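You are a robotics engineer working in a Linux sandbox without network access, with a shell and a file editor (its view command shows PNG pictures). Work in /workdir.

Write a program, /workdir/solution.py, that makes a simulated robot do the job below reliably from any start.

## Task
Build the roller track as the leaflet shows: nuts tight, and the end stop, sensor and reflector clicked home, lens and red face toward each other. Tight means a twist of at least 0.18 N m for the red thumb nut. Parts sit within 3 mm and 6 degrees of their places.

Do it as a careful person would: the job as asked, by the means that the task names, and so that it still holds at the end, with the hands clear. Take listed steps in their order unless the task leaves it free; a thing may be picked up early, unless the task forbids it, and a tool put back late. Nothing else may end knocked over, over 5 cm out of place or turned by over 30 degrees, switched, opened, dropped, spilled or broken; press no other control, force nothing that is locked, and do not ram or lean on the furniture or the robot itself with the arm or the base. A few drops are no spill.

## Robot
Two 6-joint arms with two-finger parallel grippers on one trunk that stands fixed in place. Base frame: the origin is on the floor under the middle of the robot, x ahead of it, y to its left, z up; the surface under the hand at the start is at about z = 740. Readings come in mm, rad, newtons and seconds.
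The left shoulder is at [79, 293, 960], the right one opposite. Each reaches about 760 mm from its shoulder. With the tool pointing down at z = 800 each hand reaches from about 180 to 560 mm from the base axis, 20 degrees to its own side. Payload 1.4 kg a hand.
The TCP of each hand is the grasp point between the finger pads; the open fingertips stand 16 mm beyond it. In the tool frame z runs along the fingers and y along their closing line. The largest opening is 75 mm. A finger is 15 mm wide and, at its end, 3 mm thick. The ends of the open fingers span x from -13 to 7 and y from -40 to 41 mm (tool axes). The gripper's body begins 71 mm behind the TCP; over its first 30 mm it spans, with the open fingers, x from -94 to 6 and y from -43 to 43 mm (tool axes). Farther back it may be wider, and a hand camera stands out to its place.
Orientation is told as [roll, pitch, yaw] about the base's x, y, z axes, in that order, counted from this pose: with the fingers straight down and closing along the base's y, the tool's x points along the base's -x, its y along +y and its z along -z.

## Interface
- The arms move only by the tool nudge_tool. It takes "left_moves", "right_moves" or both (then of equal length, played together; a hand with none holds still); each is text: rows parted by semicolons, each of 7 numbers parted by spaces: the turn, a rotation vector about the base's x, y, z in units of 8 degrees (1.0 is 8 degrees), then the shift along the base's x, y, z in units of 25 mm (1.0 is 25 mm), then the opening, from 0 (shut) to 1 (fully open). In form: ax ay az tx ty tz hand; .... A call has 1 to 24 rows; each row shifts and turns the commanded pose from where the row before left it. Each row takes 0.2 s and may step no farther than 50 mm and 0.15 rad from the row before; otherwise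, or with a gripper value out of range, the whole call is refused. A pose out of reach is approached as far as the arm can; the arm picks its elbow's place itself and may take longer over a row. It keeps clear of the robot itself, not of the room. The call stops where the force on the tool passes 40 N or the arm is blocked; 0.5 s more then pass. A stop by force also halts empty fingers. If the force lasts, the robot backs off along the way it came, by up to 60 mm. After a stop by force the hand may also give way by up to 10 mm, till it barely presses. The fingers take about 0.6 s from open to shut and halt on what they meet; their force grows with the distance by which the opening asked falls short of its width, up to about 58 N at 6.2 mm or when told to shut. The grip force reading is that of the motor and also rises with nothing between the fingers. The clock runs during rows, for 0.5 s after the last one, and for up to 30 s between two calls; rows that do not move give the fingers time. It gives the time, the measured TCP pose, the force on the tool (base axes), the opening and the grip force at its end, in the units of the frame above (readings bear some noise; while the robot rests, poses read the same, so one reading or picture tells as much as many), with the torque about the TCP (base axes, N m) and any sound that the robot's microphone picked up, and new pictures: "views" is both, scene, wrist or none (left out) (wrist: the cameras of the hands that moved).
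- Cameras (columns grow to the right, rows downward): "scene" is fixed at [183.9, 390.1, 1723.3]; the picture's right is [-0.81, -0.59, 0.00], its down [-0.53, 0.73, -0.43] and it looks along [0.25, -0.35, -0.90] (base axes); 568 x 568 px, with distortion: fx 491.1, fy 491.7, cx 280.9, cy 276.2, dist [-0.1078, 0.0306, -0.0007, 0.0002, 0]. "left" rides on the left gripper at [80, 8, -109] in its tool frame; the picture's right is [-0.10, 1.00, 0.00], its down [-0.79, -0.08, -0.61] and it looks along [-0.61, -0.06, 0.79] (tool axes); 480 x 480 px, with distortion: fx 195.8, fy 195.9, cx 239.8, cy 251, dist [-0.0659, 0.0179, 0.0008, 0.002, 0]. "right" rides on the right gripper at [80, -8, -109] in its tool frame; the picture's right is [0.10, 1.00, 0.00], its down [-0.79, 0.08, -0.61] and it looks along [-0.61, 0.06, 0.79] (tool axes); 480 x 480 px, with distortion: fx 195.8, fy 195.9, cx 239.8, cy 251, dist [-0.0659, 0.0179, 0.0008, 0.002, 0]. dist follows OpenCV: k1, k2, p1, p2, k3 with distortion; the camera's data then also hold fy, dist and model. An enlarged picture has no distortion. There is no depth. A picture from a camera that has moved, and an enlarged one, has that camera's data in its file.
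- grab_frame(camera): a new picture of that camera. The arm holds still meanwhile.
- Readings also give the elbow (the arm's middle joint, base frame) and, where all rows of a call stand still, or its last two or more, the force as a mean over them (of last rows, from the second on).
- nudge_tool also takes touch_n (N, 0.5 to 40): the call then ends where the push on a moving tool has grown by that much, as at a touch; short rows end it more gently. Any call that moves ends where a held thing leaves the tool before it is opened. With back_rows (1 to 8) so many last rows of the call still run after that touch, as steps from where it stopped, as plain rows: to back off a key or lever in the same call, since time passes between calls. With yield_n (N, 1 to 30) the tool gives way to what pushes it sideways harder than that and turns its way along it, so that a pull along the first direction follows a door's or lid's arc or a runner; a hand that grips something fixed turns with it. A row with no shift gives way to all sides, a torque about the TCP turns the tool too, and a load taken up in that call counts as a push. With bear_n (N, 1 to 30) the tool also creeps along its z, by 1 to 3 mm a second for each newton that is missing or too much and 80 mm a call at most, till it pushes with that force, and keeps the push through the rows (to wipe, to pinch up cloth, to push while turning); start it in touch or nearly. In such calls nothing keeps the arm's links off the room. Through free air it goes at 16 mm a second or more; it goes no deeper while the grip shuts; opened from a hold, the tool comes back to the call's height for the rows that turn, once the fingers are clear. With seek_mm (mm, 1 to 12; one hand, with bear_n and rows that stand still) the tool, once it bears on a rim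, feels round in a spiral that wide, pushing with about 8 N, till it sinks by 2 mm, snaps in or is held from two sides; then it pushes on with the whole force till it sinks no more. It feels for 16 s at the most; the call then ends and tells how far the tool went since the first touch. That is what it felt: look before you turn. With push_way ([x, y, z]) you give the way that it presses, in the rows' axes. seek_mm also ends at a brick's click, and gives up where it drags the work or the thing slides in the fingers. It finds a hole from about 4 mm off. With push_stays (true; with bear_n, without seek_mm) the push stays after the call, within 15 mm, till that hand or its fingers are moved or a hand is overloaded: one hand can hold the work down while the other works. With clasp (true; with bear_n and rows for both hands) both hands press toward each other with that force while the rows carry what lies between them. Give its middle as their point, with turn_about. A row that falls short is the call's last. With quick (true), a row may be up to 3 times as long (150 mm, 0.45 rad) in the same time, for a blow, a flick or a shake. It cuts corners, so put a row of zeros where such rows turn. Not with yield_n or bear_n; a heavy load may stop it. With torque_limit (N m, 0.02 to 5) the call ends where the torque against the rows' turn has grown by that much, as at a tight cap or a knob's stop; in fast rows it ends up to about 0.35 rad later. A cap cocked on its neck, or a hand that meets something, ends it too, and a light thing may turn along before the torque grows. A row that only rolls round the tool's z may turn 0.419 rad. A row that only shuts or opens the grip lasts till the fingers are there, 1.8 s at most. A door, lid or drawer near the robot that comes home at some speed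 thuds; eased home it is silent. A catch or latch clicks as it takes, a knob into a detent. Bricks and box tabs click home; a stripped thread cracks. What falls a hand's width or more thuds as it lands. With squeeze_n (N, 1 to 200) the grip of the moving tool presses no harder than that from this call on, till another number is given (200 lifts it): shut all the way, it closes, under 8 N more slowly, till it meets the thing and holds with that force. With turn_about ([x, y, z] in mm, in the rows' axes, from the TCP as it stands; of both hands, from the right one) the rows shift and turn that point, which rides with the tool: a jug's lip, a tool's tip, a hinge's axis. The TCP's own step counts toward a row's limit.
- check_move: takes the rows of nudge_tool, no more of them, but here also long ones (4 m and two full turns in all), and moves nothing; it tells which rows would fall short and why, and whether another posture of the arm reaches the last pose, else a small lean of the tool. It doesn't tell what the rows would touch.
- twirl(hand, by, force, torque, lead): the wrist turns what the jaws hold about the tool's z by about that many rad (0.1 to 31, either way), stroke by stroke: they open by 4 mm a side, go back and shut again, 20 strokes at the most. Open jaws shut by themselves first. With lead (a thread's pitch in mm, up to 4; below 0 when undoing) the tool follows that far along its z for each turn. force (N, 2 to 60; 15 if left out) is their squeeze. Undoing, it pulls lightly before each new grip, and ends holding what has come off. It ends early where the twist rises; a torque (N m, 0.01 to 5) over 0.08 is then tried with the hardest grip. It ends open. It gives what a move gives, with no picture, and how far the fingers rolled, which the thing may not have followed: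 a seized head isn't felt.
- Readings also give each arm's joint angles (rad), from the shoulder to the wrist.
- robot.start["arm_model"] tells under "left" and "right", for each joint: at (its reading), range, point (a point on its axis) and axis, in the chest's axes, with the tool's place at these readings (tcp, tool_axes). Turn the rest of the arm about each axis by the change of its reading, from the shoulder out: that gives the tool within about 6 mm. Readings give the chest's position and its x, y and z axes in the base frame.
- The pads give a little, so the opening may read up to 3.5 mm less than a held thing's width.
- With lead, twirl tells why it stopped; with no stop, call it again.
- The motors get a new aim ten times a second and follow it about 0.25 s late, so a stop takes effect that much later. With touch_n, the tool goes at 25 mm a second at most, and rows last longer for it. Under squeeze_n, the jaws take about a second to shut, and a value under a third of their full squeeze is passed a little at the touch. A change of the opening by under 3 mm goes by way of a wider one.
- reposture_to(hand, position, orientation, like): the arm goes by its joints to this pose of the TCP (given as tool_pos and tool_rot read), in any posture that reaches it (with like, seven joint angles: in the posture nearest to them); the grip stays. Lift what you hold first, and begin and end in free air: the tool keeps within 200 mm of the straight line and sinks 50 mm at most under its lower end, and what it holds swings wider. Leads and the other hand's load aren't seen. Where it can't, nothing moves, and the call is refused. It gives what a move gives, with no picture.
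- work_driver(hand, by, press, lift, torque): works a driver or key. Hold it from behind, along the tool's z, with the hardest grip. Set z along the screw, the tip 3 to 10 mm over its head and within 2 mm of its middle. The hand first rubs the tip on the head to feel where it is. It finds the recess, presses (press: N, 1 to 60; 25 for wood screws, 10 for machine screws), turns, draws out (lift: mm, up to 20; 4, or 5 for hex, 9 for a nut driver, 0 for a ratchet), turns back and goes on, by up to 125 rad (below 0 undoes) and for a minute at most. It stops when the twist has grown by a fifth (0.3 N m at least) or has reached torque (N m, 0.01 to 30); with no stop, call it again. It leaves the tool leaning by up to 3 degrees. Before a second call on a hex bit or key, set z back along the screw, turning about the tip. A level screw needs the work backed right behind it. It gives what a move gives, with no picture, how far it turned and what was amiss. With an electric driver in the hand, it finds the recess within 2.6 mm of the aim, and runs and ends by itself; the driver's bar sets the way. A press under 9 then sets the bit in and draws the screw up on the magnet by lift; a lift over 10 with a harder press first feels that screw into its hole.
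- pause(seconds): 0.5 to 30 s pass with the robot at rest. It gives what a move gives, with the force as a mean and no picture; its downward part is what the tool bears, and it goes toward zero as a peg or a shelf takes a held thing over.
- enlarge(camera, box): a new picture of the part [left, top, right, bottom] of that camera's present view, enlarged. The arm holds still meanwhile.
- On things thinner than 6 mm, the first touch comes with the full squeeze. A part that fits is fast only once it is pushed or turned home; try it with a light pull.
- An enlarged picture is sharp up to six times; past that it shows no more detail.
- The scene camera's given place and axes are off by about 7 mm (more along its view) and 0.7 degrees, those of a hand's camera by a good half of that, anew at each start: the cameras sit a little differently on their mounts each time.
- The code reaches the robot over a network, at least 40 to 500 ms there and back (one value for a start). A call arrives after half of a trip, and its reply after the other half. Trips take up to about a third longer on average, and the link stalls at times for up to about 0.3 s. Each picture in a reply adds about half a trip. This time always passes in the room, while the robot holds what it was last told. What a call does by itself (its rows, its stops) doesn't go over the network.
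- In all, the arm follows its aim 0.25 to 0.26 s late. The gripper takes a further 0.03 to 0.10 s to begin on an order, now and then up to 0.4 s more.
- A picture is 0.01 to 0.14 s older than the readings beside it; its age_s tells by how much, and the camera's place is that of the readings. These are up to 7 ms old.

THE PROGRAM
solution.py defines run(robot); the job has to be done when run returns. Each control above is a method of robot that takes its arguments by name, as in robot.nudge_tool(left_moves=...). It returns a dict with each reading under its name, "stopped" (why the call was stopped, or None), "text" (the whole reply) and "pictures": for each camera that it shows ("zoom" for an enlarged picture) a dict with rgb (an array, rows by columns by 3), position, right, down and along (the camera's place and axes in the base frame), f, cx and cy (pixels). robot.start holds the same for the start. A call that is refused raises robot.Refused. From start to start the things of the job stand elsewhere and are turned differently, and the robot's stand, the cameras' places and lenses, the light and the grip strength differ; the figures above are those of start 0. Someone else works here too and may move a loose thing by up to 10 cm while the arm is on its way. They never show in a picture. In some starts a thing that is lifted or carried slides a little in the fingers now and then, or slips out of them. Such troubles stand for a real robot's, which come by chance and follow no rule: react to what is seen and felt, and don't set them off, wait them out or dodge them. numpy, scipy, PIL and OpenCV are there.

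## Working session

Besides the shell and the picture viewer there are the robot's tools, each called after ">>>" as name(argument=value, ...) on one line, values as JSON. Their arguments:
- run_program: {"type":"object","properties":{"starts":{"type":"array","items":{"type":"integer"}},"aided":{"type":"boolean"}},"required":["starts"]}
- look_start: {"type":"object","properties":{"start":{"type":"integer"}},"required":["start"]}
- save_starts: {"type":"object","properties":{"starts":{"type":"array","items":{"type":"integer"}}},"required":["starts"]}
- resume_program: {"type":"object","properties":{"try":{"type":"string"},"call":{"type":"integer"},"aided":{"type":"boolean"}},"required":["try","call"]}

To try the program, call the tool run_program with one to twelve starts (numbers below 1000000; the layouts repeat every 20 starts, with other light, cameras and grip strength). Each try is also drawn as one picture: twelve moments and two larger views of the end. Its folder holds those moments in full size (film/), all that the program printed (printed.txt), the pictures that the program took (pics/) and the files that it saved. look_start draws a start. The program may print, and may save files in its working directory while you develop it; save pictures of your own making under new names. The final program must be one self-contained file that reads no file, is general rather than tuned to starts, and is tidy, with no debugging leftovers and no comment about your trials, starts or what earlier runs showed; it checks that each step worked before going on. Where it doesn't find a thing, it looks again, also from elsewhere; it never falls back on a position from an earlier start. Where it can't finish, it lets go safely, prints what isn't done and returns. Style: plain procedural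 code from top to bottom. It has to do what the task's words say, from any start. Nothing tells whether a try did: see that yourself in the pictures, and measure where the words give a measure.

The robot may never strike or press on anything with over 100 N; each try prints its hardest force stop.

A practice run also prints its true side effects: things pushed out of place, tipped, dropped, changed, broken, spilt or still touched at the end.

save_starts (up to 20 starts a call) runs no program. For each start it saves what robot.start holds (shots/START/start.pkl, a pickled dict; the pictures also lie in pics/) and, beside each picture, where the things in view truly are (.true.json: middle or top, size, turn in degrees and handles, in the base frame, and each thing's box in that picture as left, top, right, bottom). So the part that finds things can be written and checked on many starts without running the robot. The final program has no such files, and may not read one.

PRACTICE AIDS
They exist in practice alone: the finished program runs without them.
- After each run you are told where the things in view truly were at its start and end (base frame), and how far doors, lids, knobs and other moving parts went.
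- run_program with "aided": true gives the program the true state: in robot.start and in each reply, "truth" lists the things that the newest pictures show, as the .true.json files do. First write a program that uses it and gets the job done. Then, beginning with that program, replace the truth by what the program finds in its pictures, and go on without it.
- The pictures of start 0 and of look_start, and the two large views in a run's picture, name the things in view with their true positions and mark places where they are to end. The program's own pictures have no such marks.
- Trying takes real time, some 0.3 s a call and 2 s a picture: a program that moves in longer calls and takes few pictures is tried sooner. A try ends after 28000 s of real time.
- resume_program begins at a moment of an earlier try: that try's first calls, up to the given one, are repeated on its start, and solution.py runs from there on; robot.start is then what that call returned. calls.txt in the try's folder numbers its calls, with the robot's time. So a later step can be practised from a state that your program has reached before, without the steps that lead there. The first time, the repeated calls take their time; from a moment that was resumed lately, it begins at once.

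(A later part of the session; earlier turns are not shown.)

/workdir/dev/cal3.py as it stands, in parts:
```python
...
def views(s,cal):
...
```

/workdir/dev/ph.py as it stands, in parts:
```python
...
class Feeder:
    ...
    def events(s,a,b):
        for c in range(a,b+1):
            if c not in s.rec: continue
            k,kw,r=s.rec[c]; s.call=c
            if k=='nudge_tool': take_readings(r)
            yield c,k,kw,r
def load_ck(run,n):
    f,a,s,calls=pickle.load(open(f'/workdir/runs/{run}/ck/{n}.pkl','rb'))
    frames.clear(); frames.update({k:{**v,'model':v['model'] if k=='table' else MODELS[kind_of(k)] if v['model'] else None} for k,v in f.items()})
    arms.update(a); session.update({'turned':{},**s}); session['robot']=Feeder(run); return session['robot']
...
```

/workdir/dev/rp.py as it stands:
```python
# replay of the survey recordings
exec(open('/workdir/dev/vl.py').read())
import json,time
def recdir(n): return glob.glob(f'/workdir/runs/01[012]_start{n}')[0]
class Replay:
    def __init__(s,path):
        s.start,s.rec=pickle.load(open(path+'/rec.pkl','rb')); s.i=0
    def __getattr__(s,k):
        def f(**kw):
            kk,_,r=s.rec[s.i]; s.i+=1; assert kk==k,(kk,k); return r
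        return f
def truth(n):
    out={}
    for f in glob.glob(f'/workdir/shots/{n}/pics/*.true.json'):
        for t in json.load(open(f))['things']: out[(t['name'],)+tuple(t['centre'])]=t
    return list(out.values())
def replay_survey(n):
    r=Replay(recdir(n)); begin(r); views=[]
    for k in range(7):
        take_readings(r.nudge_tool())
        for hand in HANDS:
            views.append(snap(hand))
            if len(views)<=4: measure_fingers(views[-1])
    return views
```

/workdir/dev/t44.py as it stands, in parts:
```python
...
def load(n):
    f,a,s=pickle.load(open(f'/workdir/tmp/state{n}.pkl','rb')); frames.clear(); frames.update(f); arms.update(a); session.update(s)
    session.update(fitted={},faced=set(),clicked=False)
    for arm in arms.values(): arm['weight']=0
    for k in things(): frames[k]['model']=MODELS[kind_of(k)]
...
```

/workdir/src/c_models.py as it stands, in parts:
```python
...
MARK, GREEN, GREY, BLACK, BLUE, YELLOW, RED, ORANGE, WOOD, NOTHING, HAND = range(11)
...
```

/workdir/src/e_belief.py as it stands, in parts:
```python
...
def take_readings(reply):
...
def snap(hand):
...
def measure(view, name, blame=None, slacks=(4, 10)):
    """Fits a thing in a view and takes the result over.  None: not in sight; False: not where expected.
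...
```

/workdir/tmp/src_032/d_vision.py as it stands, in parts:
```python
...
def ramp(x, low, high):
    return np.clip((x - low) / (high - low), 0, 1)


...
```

```bash
cd /workdir && cat dev/pl.py | head -40; cat dev/pic.py; cat dev/ed.py; python - <<'E'
import pickle
rec=pickle.load(open('runs/034_start9/rec.pkl','rb'))
for c,k,kw,r in rec:
    if k=='pause': print(c, r['text'].split('\n')[0][:80], [l for l in r['text'].split('\n') if 'hear' in l or 'thud' in l])
for c,k,kw,r in rec:
    if r.get('heard'): print(c,k,r.get('heard'))
E
```

```text
exec(open('/workdir/dev/rp.py').read())
def picmap(run):
    calls=[(int(l.split()[0]),l.split()[3]) for l in open(run+'/calls.txt') if len(l.split())>3]
    c=[n for n,k in calls if k in('grab_frame','enlarge')]
    p=[os.path.basename(f)[:-4] for f in sorted(glob.glob(run+'/pics/*.png'),key=lambda f:int(os.path.basename(f).split('_')[0])) if not os.path.basename(f).startswith('000')]
    return dict(zip(c[-len(p):],p))
def loadpic(run,fn):
    p=json.load(open(f'{run}/pics/{fn}.json')); p['rgb']=cv2.imread(f'{run}/pics/{fn}.png')[...,::-1].copy(); return p
def cam_of(hand,p):
    T=told(p)@inverse(camera_mount(hand)); q=joints_for(hand,T)
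    return forward(hand,q+arms[hand]['offsets'])@frames[hand+' camera']['pose'],forward(hand,q+arms[hand]['offsets'])
# pic.py RUN OUT call...  : montage of the raw pictures taken at these calls
import sys,glob,os,cv2,numpy as np
run=glob.glob('/workdir/runs/'+sys.argv[1])[0]
calls=[(int(l.split()[0]),l.split()[3]) for l in open(run+'/calls.txt') if len(l.split())>3]
c=[n for n,k in calls if k in('grab_frame','enlarge')]
p=[f for f in sorted(glob.glob(run+'/pics/*.png'),key=lambda f:int(os.path.basename(f).split('_')[0])) if not os.path.basename(f).startswith('000')]
m=dict(zip(c[-len(p):],p)); ims=[]
S=int(os.environ.get('S',480))
for a in sys.argv[3:]:
    if a.startswith('ov'): im=cv2.imread(f'{run}/ov/{int(a[2:]):04d}.jpg')
    else: k=min(m,key=lambda k:abs(k-int(a))); a=str(k); im=cv2.imread(m[k])
    im=cv2.resize(im,(S,S),interpolation=cv2.INTER_AREA if im.shape[0]>S else cv2.INTER_CUBIC); cv2.putText(im,a,(4,16),0,0.55,(0,0,255),2); ims.append(im)
n=int(os.environ.get('C',3)); n=min(n,len(ims))
while len(ims)%n: ims.append(ims[0]*0)
cv2.imwrite(sys.argv[2],np.vstack([np.hstack(ims[i:i+n]) for i in range(0,len(ims),n)]))
def sub(path, old, new, count=1):
    path='/workdir/src/'+path+'.py' if '/' not in path else path
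    s=open(path).read(); assert s.count(old)>=1, (path, old); assert count!=1 or s.count(old)==1, ('many',path,old); open(path,'w').write(s.replace(old,new))
def between(path, a, b, new):
    path='/workdir/src/'+path+'.py' if '/' not in path else path
    s=open(path).read(); i=s.index(a); j=s.index(b,i+1) if b else len(s); open(path,'w').write(s[:i]+new+s[j:])
98 time_s: 175.7 []
119 time_s: 224.9 []
155 time_s: 299.6 []
176 time_s: 344.8 []
195 time_s: 389.5 []
216 time_s: 437.0 []
241 time_s: 487.4 []
263 time_s: 533.9 []
97 nudge_tool thud
118 nudge_tool thud
175 nudge_tool thud
194 nudge_tool thud
215 nudge_tool thud
240 nudge_tool thud
```

```bash
cd /workdir && cat dev/rp.py; cat > tmp/m1.py <<'E'
import sys,re,subprocess,glob,os,cv2,numpy as np
def pics(run):
    calls=[(int(l.split()[0]),l.split()[3]) for l in open(run+'/calls.txt') if len(l.split())>3]
    c=[n for n,k in calls if k in('grab_frame','enlarge')]
    p=[f for f in sorted(glob.glob(run+'/pics/*.png'),key=lambda f:int(os.path.basename(f).split('_')[0])) if not os.path.basename(f).startswith('000')]
    return dict(zip(c[-len(p):],p))
kinds=sys.argv[2:]; ims=[]
for s in (0,1,8,9,12,13,15,17):
    run=f'/workdir/runs/034_start{s}'; m=pics(run)
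    for l in open(run+'/log.txt'):
        g=re.search(r'CHECKPOINT dropped (\w+)( \d)? resume at (\d+)',l)
        if g and g[1] in kinds:
            c=min(k for k in m if k>int(g[3])); im=cv2.imread(m[c])[60:380,80:400]; im=cv2.resize(im,(380,380),interpolation=cv2.INTER_CUBIC); cv2.putText(im,f'{s} {g[1]} {g[3]}',(4,16),0,0.55,(0,0,255),2); ims.append(im)
n=5
while len(ims)%n: ims.append(ims[0]*0)
cv2.imwrite(sys.argv[1],np.vstack([np.hstack(ims[i:i+n]) for i in range(0,len(ims),n)]))
E
python tmp/m1.py tmp/a.png rail strip
```

```text
# replay of the survey recordings
exec(open('/workdir/dev/vl.py').read())
import json,time
def recdir(n): return glob.glob(f'/workdir/runs/01[012]_start{n}')[0]
class Replay:
        s.start,s.rec=pickle.load(open(path+'/rec.pkl','rb')); s.i=0
    def __getattr__(s,k):
        def f(**kw):
            kk,_,r=s.rec[s.i]; s.i+=1; assert kk==k,(kk,k); return r
        return f
def truth(n):
    out={}
    for f in glob.glob(f'/workdir/shots/{n}/pics/*.true.json'):
        for t in json.load(open(f))['things']: out[(t['name'],)+tuple(t['centre'])]=t
    return list(out.values())
def replay_survey(n):
    r=Replay(recdir(n)); begin(r); views=[]
    for k in range(7):
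        take_readings(r.nudge_tool())
        for hand in HANDS:
            views.append(snap(hand))
            if len(views)<=4: measure_fingers(views[-1])
    return views
```

View /workdir/tmp/a.png

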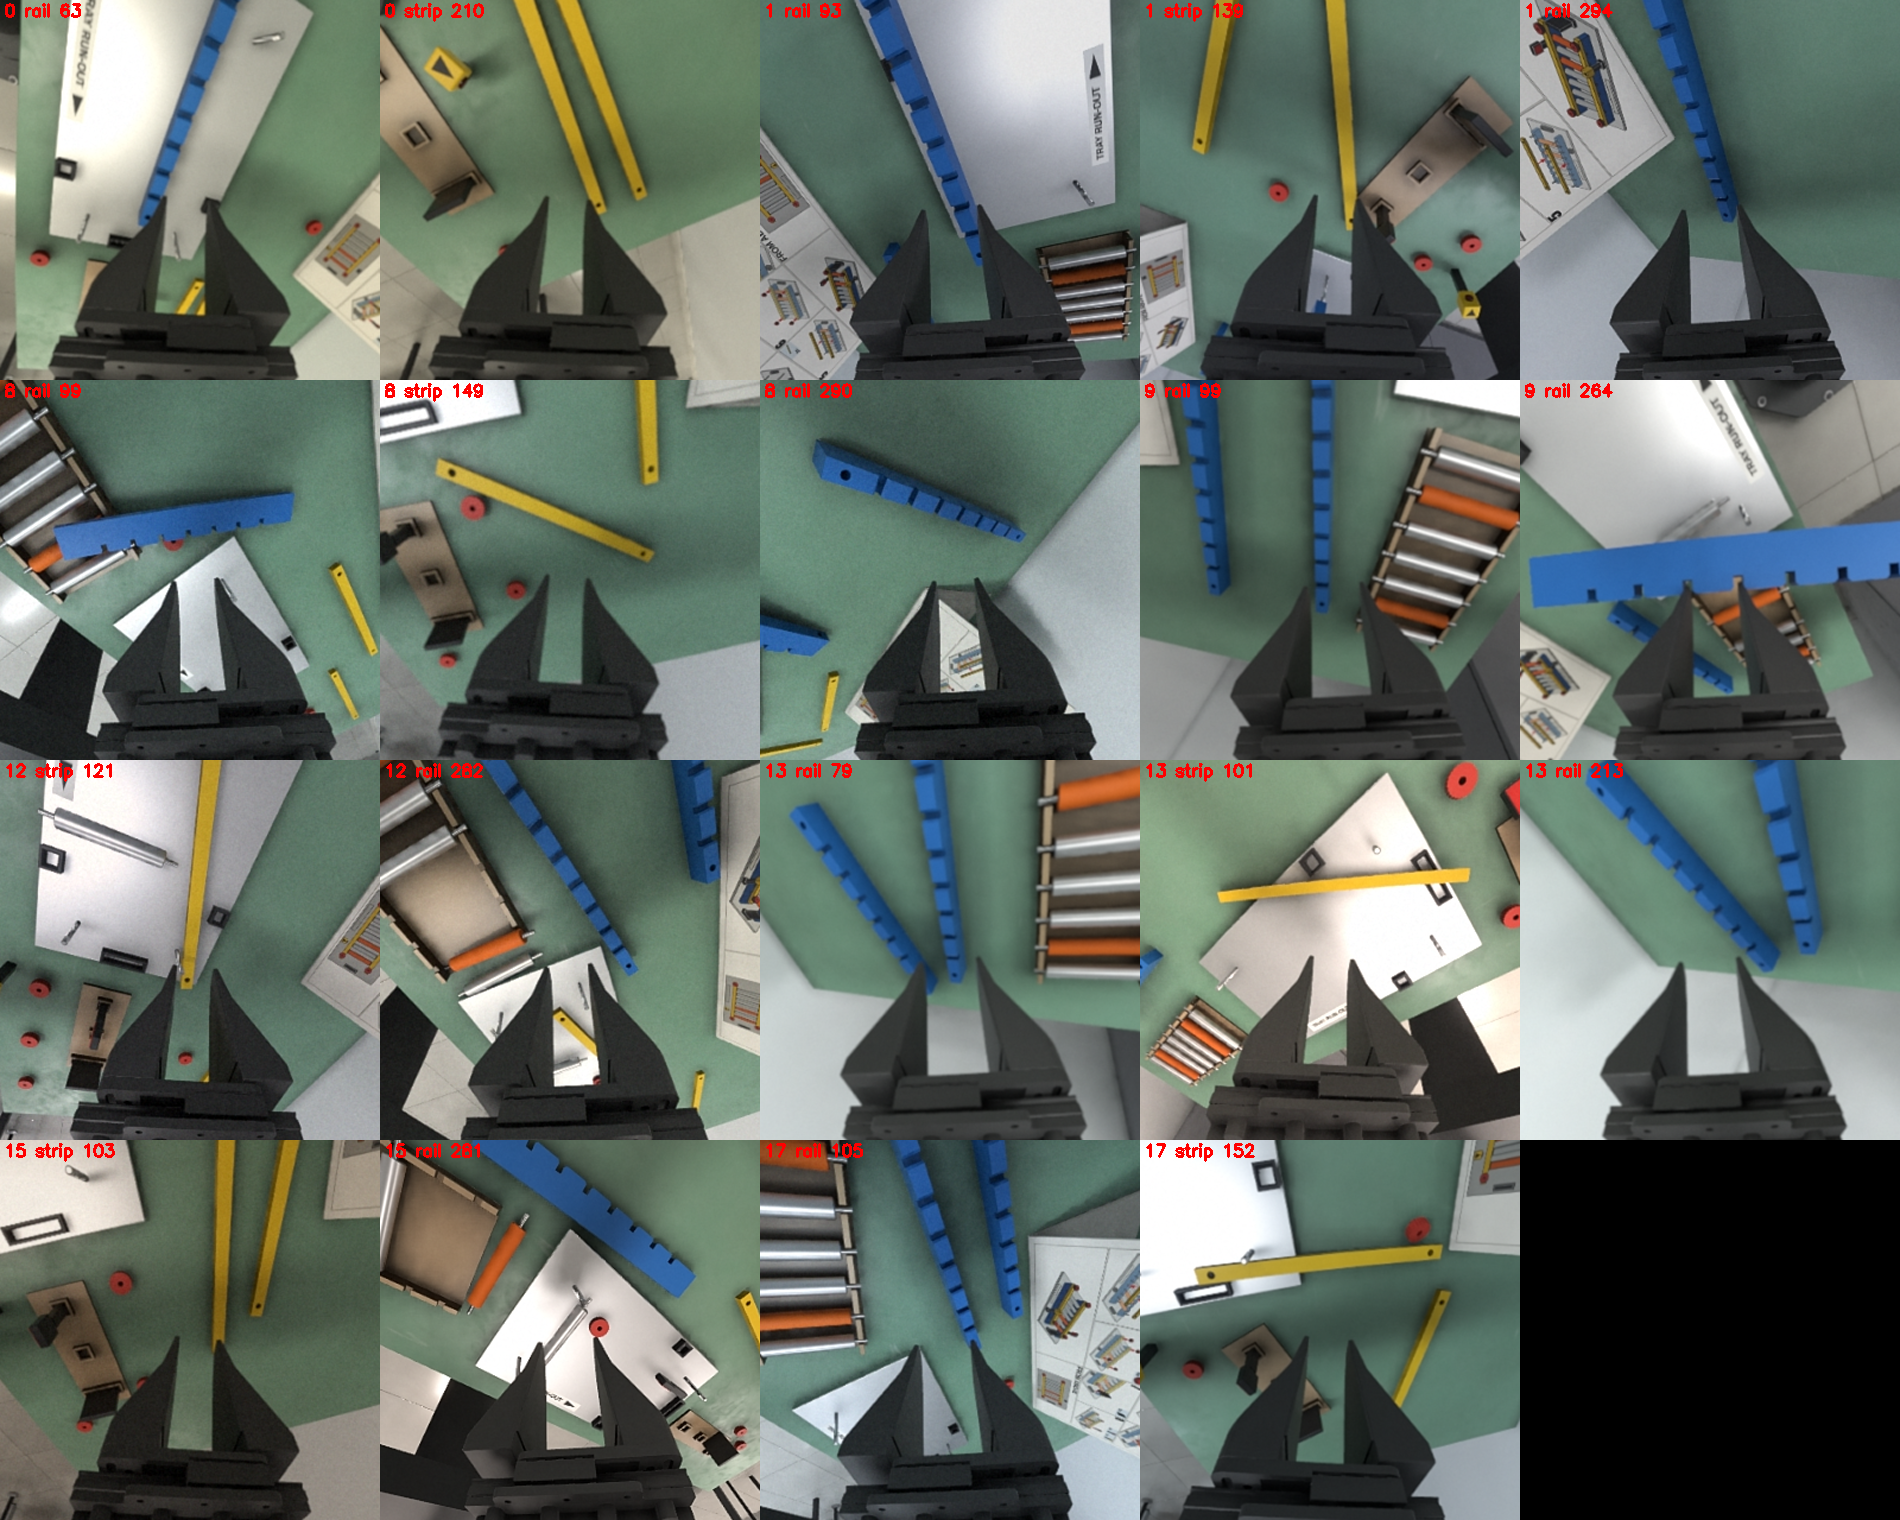

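```bash
cd /workdir && sed -i 's/\[60:380,80:400\]/[40:280,120:360]/; s/(380,380)/(300,300)/; s/^n=5/n=6/' tmp/m1.py && python tmp/m1.py tmp/a.png steel orange nut && python tmp/m1.py tmp/b.png stop sensor reflector
```

```text
(no output)
```

View /workdir/tmp/a.png

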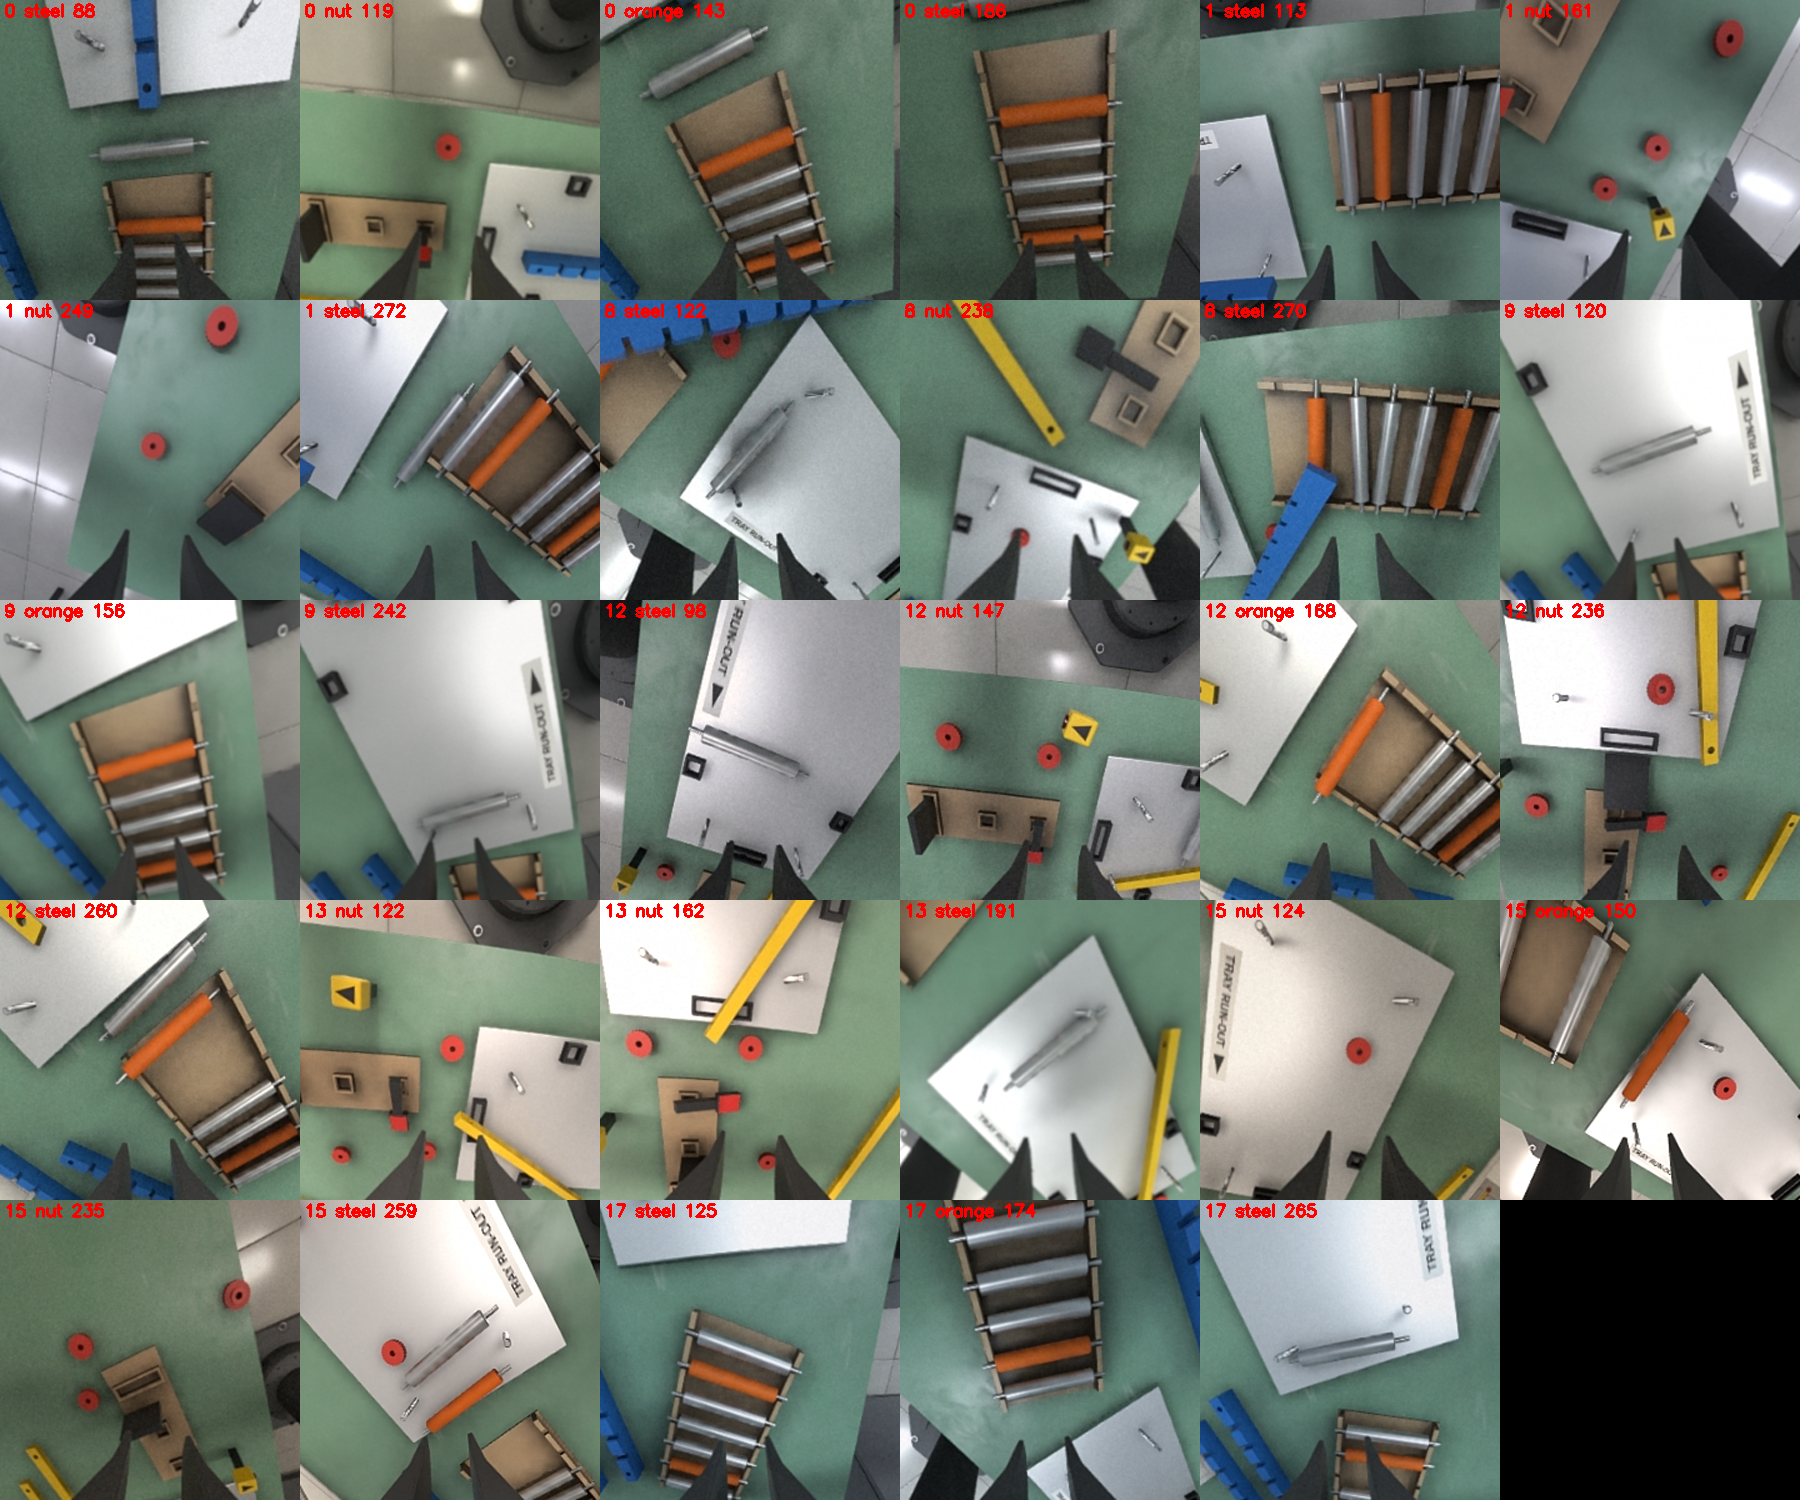

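View /workdir/tmp/b.png

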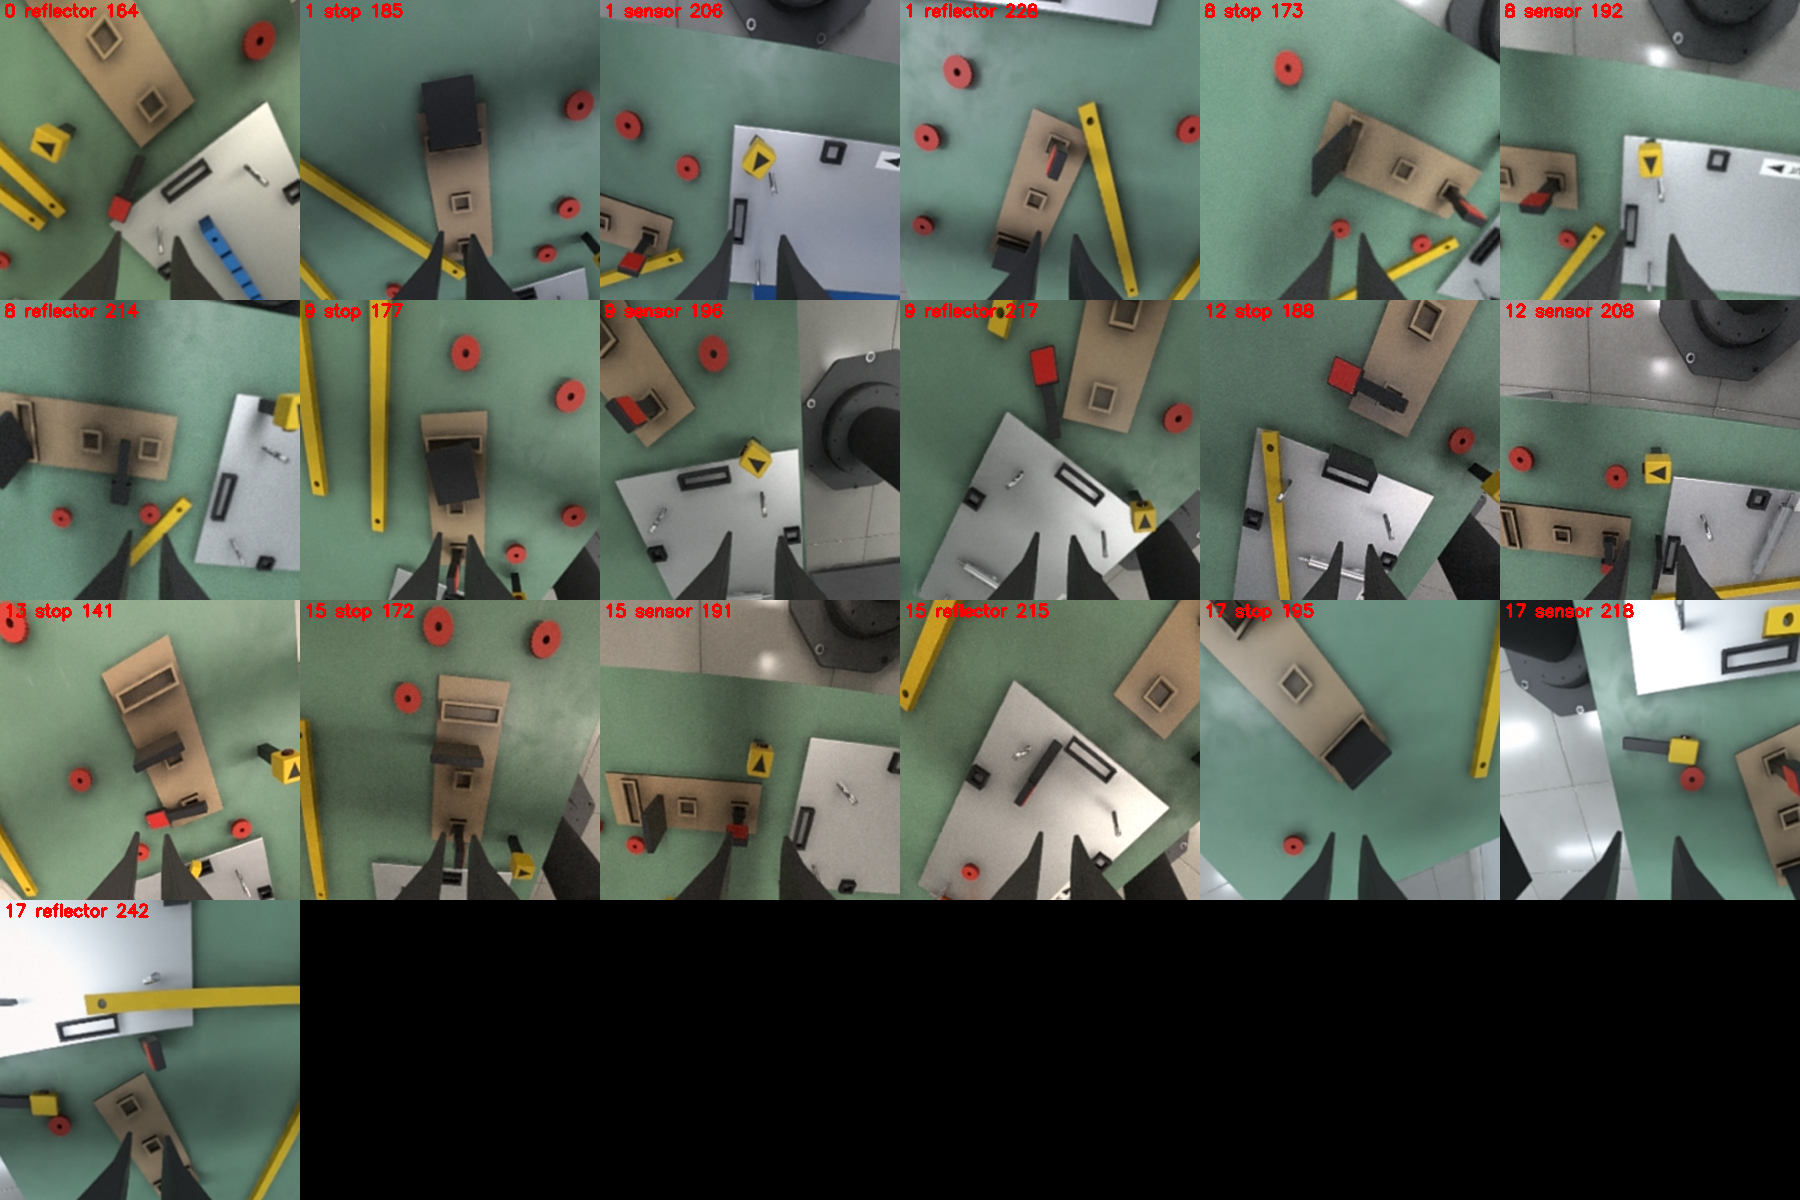

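```bash
cd /workdir && cat dev/vl.py | head -30; cat > dev/t80.py <<'E'
# steel-on-plate maps
exec(open('/workdir/dev/ph.py').read())
def drop_views(run,n):
    r=load_ck(run,n); views=[]
    for c,k,kw,rep in r.events(n+1,n+14):
        if k=='reposture_to': take_readings(rep)
        if k=='grab_frame' and c>n+1:
            views.append(snap(kw['camera'])); measure(views[-1],'plate')
            if len(views)==3: break
    return views
if __name__=='__main__':
    ims=[]
    for run,n in (('034_start8',122),('034_start9',120),('034_start12',98),('034_start13',191),('034_start15',259),('034_start17',265)):
        vs=drop_views(run,n)
        for v in vs[:2]:
            l=v['light'].astype(np.float32)
            k=np.ones((25,25),np.uint8)
            bh=cv2.morphologyEx(l,cv2.MORPH_BLACKHAT,k)
            gr=cv2.morphologyEx(l,cv2.MORPH_GRADIENT,np.ones((5,5),np.uint8))
            g=v['maps'][GREY]
            row=[v['rgb'][...,::-1].astype(np.uint8)]+[cv2.cvtColor((255*a).astype(np.uint8),cv2.COLOR_GRAY2BGR) for a in (ramp(bh,0,0.4)*g,ramp(gr,0,0.3)*g)]
            ims.append(np.hstack([cv2.resize(a[40:280,120:360],(300,300)) for a in row]))
    cv2.imwrite('tmp/a.png',np.vstack([np.hstack(ims[i:i+2]) for i in range(0,len(ims),2)]))
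E
python dev/t80.py
```

```text
import glob,pickle,sys,os
_src=''.join(open(f).read() for f in sorted(glob.glob('/workdir/src/[a-z]_*.py')))
exec(compile(_src,'src','exec'))
np.set_printoptions(precision=2,suppress=True,linewidth=200)
def told(p):
    T=np.eye(4); T[:3,:3]=Rotation.from_matrix(np.c_[p['right'],p['down'],p['along']]).as_matrix(); T[:3,3]=p['position']; return T
def readpose(r,h):
    T=np.eye(4); T[:3,:3]=Rotation.from_euler('xyz',r[h+'_tool_rot']).as_matrix()@TOOL_DOWN[:3,:3]; T[:3,3]=r[h+'_tool_pos']; return T
def readq(r,h): return joints_for(h,readpose(r,h),np.array(r[h+'_joint angles'])[[0,1,3,4,5,6]])[0]
def overlay(view,bodies,others=[],scale=2,img=None,allpts=False):
    im=cv2.resize(view['rgb'].astype(np.uint8)[...,::-1],None,fx=scale,fy=scale,interpolation=cv2.INTER_CUBIC) if img is None else img
    for i,(m,T) in enumerate(bodies):
        if allpts:
            px=project(view,apply(T,m['points'])); col=[(255,0,255)]*len(px)
        else:
            pts,tan,ac,b,a=edge_samples(view,m,T,[x for j,x in enumerate(bodies) if j!=i]+others)
            if not len(pts): continue
            px,ac,J=edge_rows(view,T,pts,tan); f,w=find_edges(view,px,ac,b,a,2)
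            col=[(0,255,0) if (ww>0.3 and abs(ff)<.6) else (0,255,255) if ww>0.3 and abs(ff)<1.2 else (255,0,255) if aa!=bb else (255,200,100) for ff,ww,aa,bb in zip(f,w,a,b)]
        for p,c in zip(px,col):
            x,y=np.round((p+.5)*scale-.5).astype(int)
            if 0<=x<im.shape[1] and 0<=y<im.shape[0]: im[y:y+2,x:x+2]=c
    return im
def tile(ims,cols,path):
    h,w=ims[0].shape[:2]; ims=[cv2.resize(i,(w,h)) for i in ims]; ims+= [np.zeros_like(ims[0])]*(-len(ims)%cols)
    cv2.imwrite(path,np.vstack([np.hstack(ims[i:i+cols]) for i in range(0,len(ims),cols)]))
```

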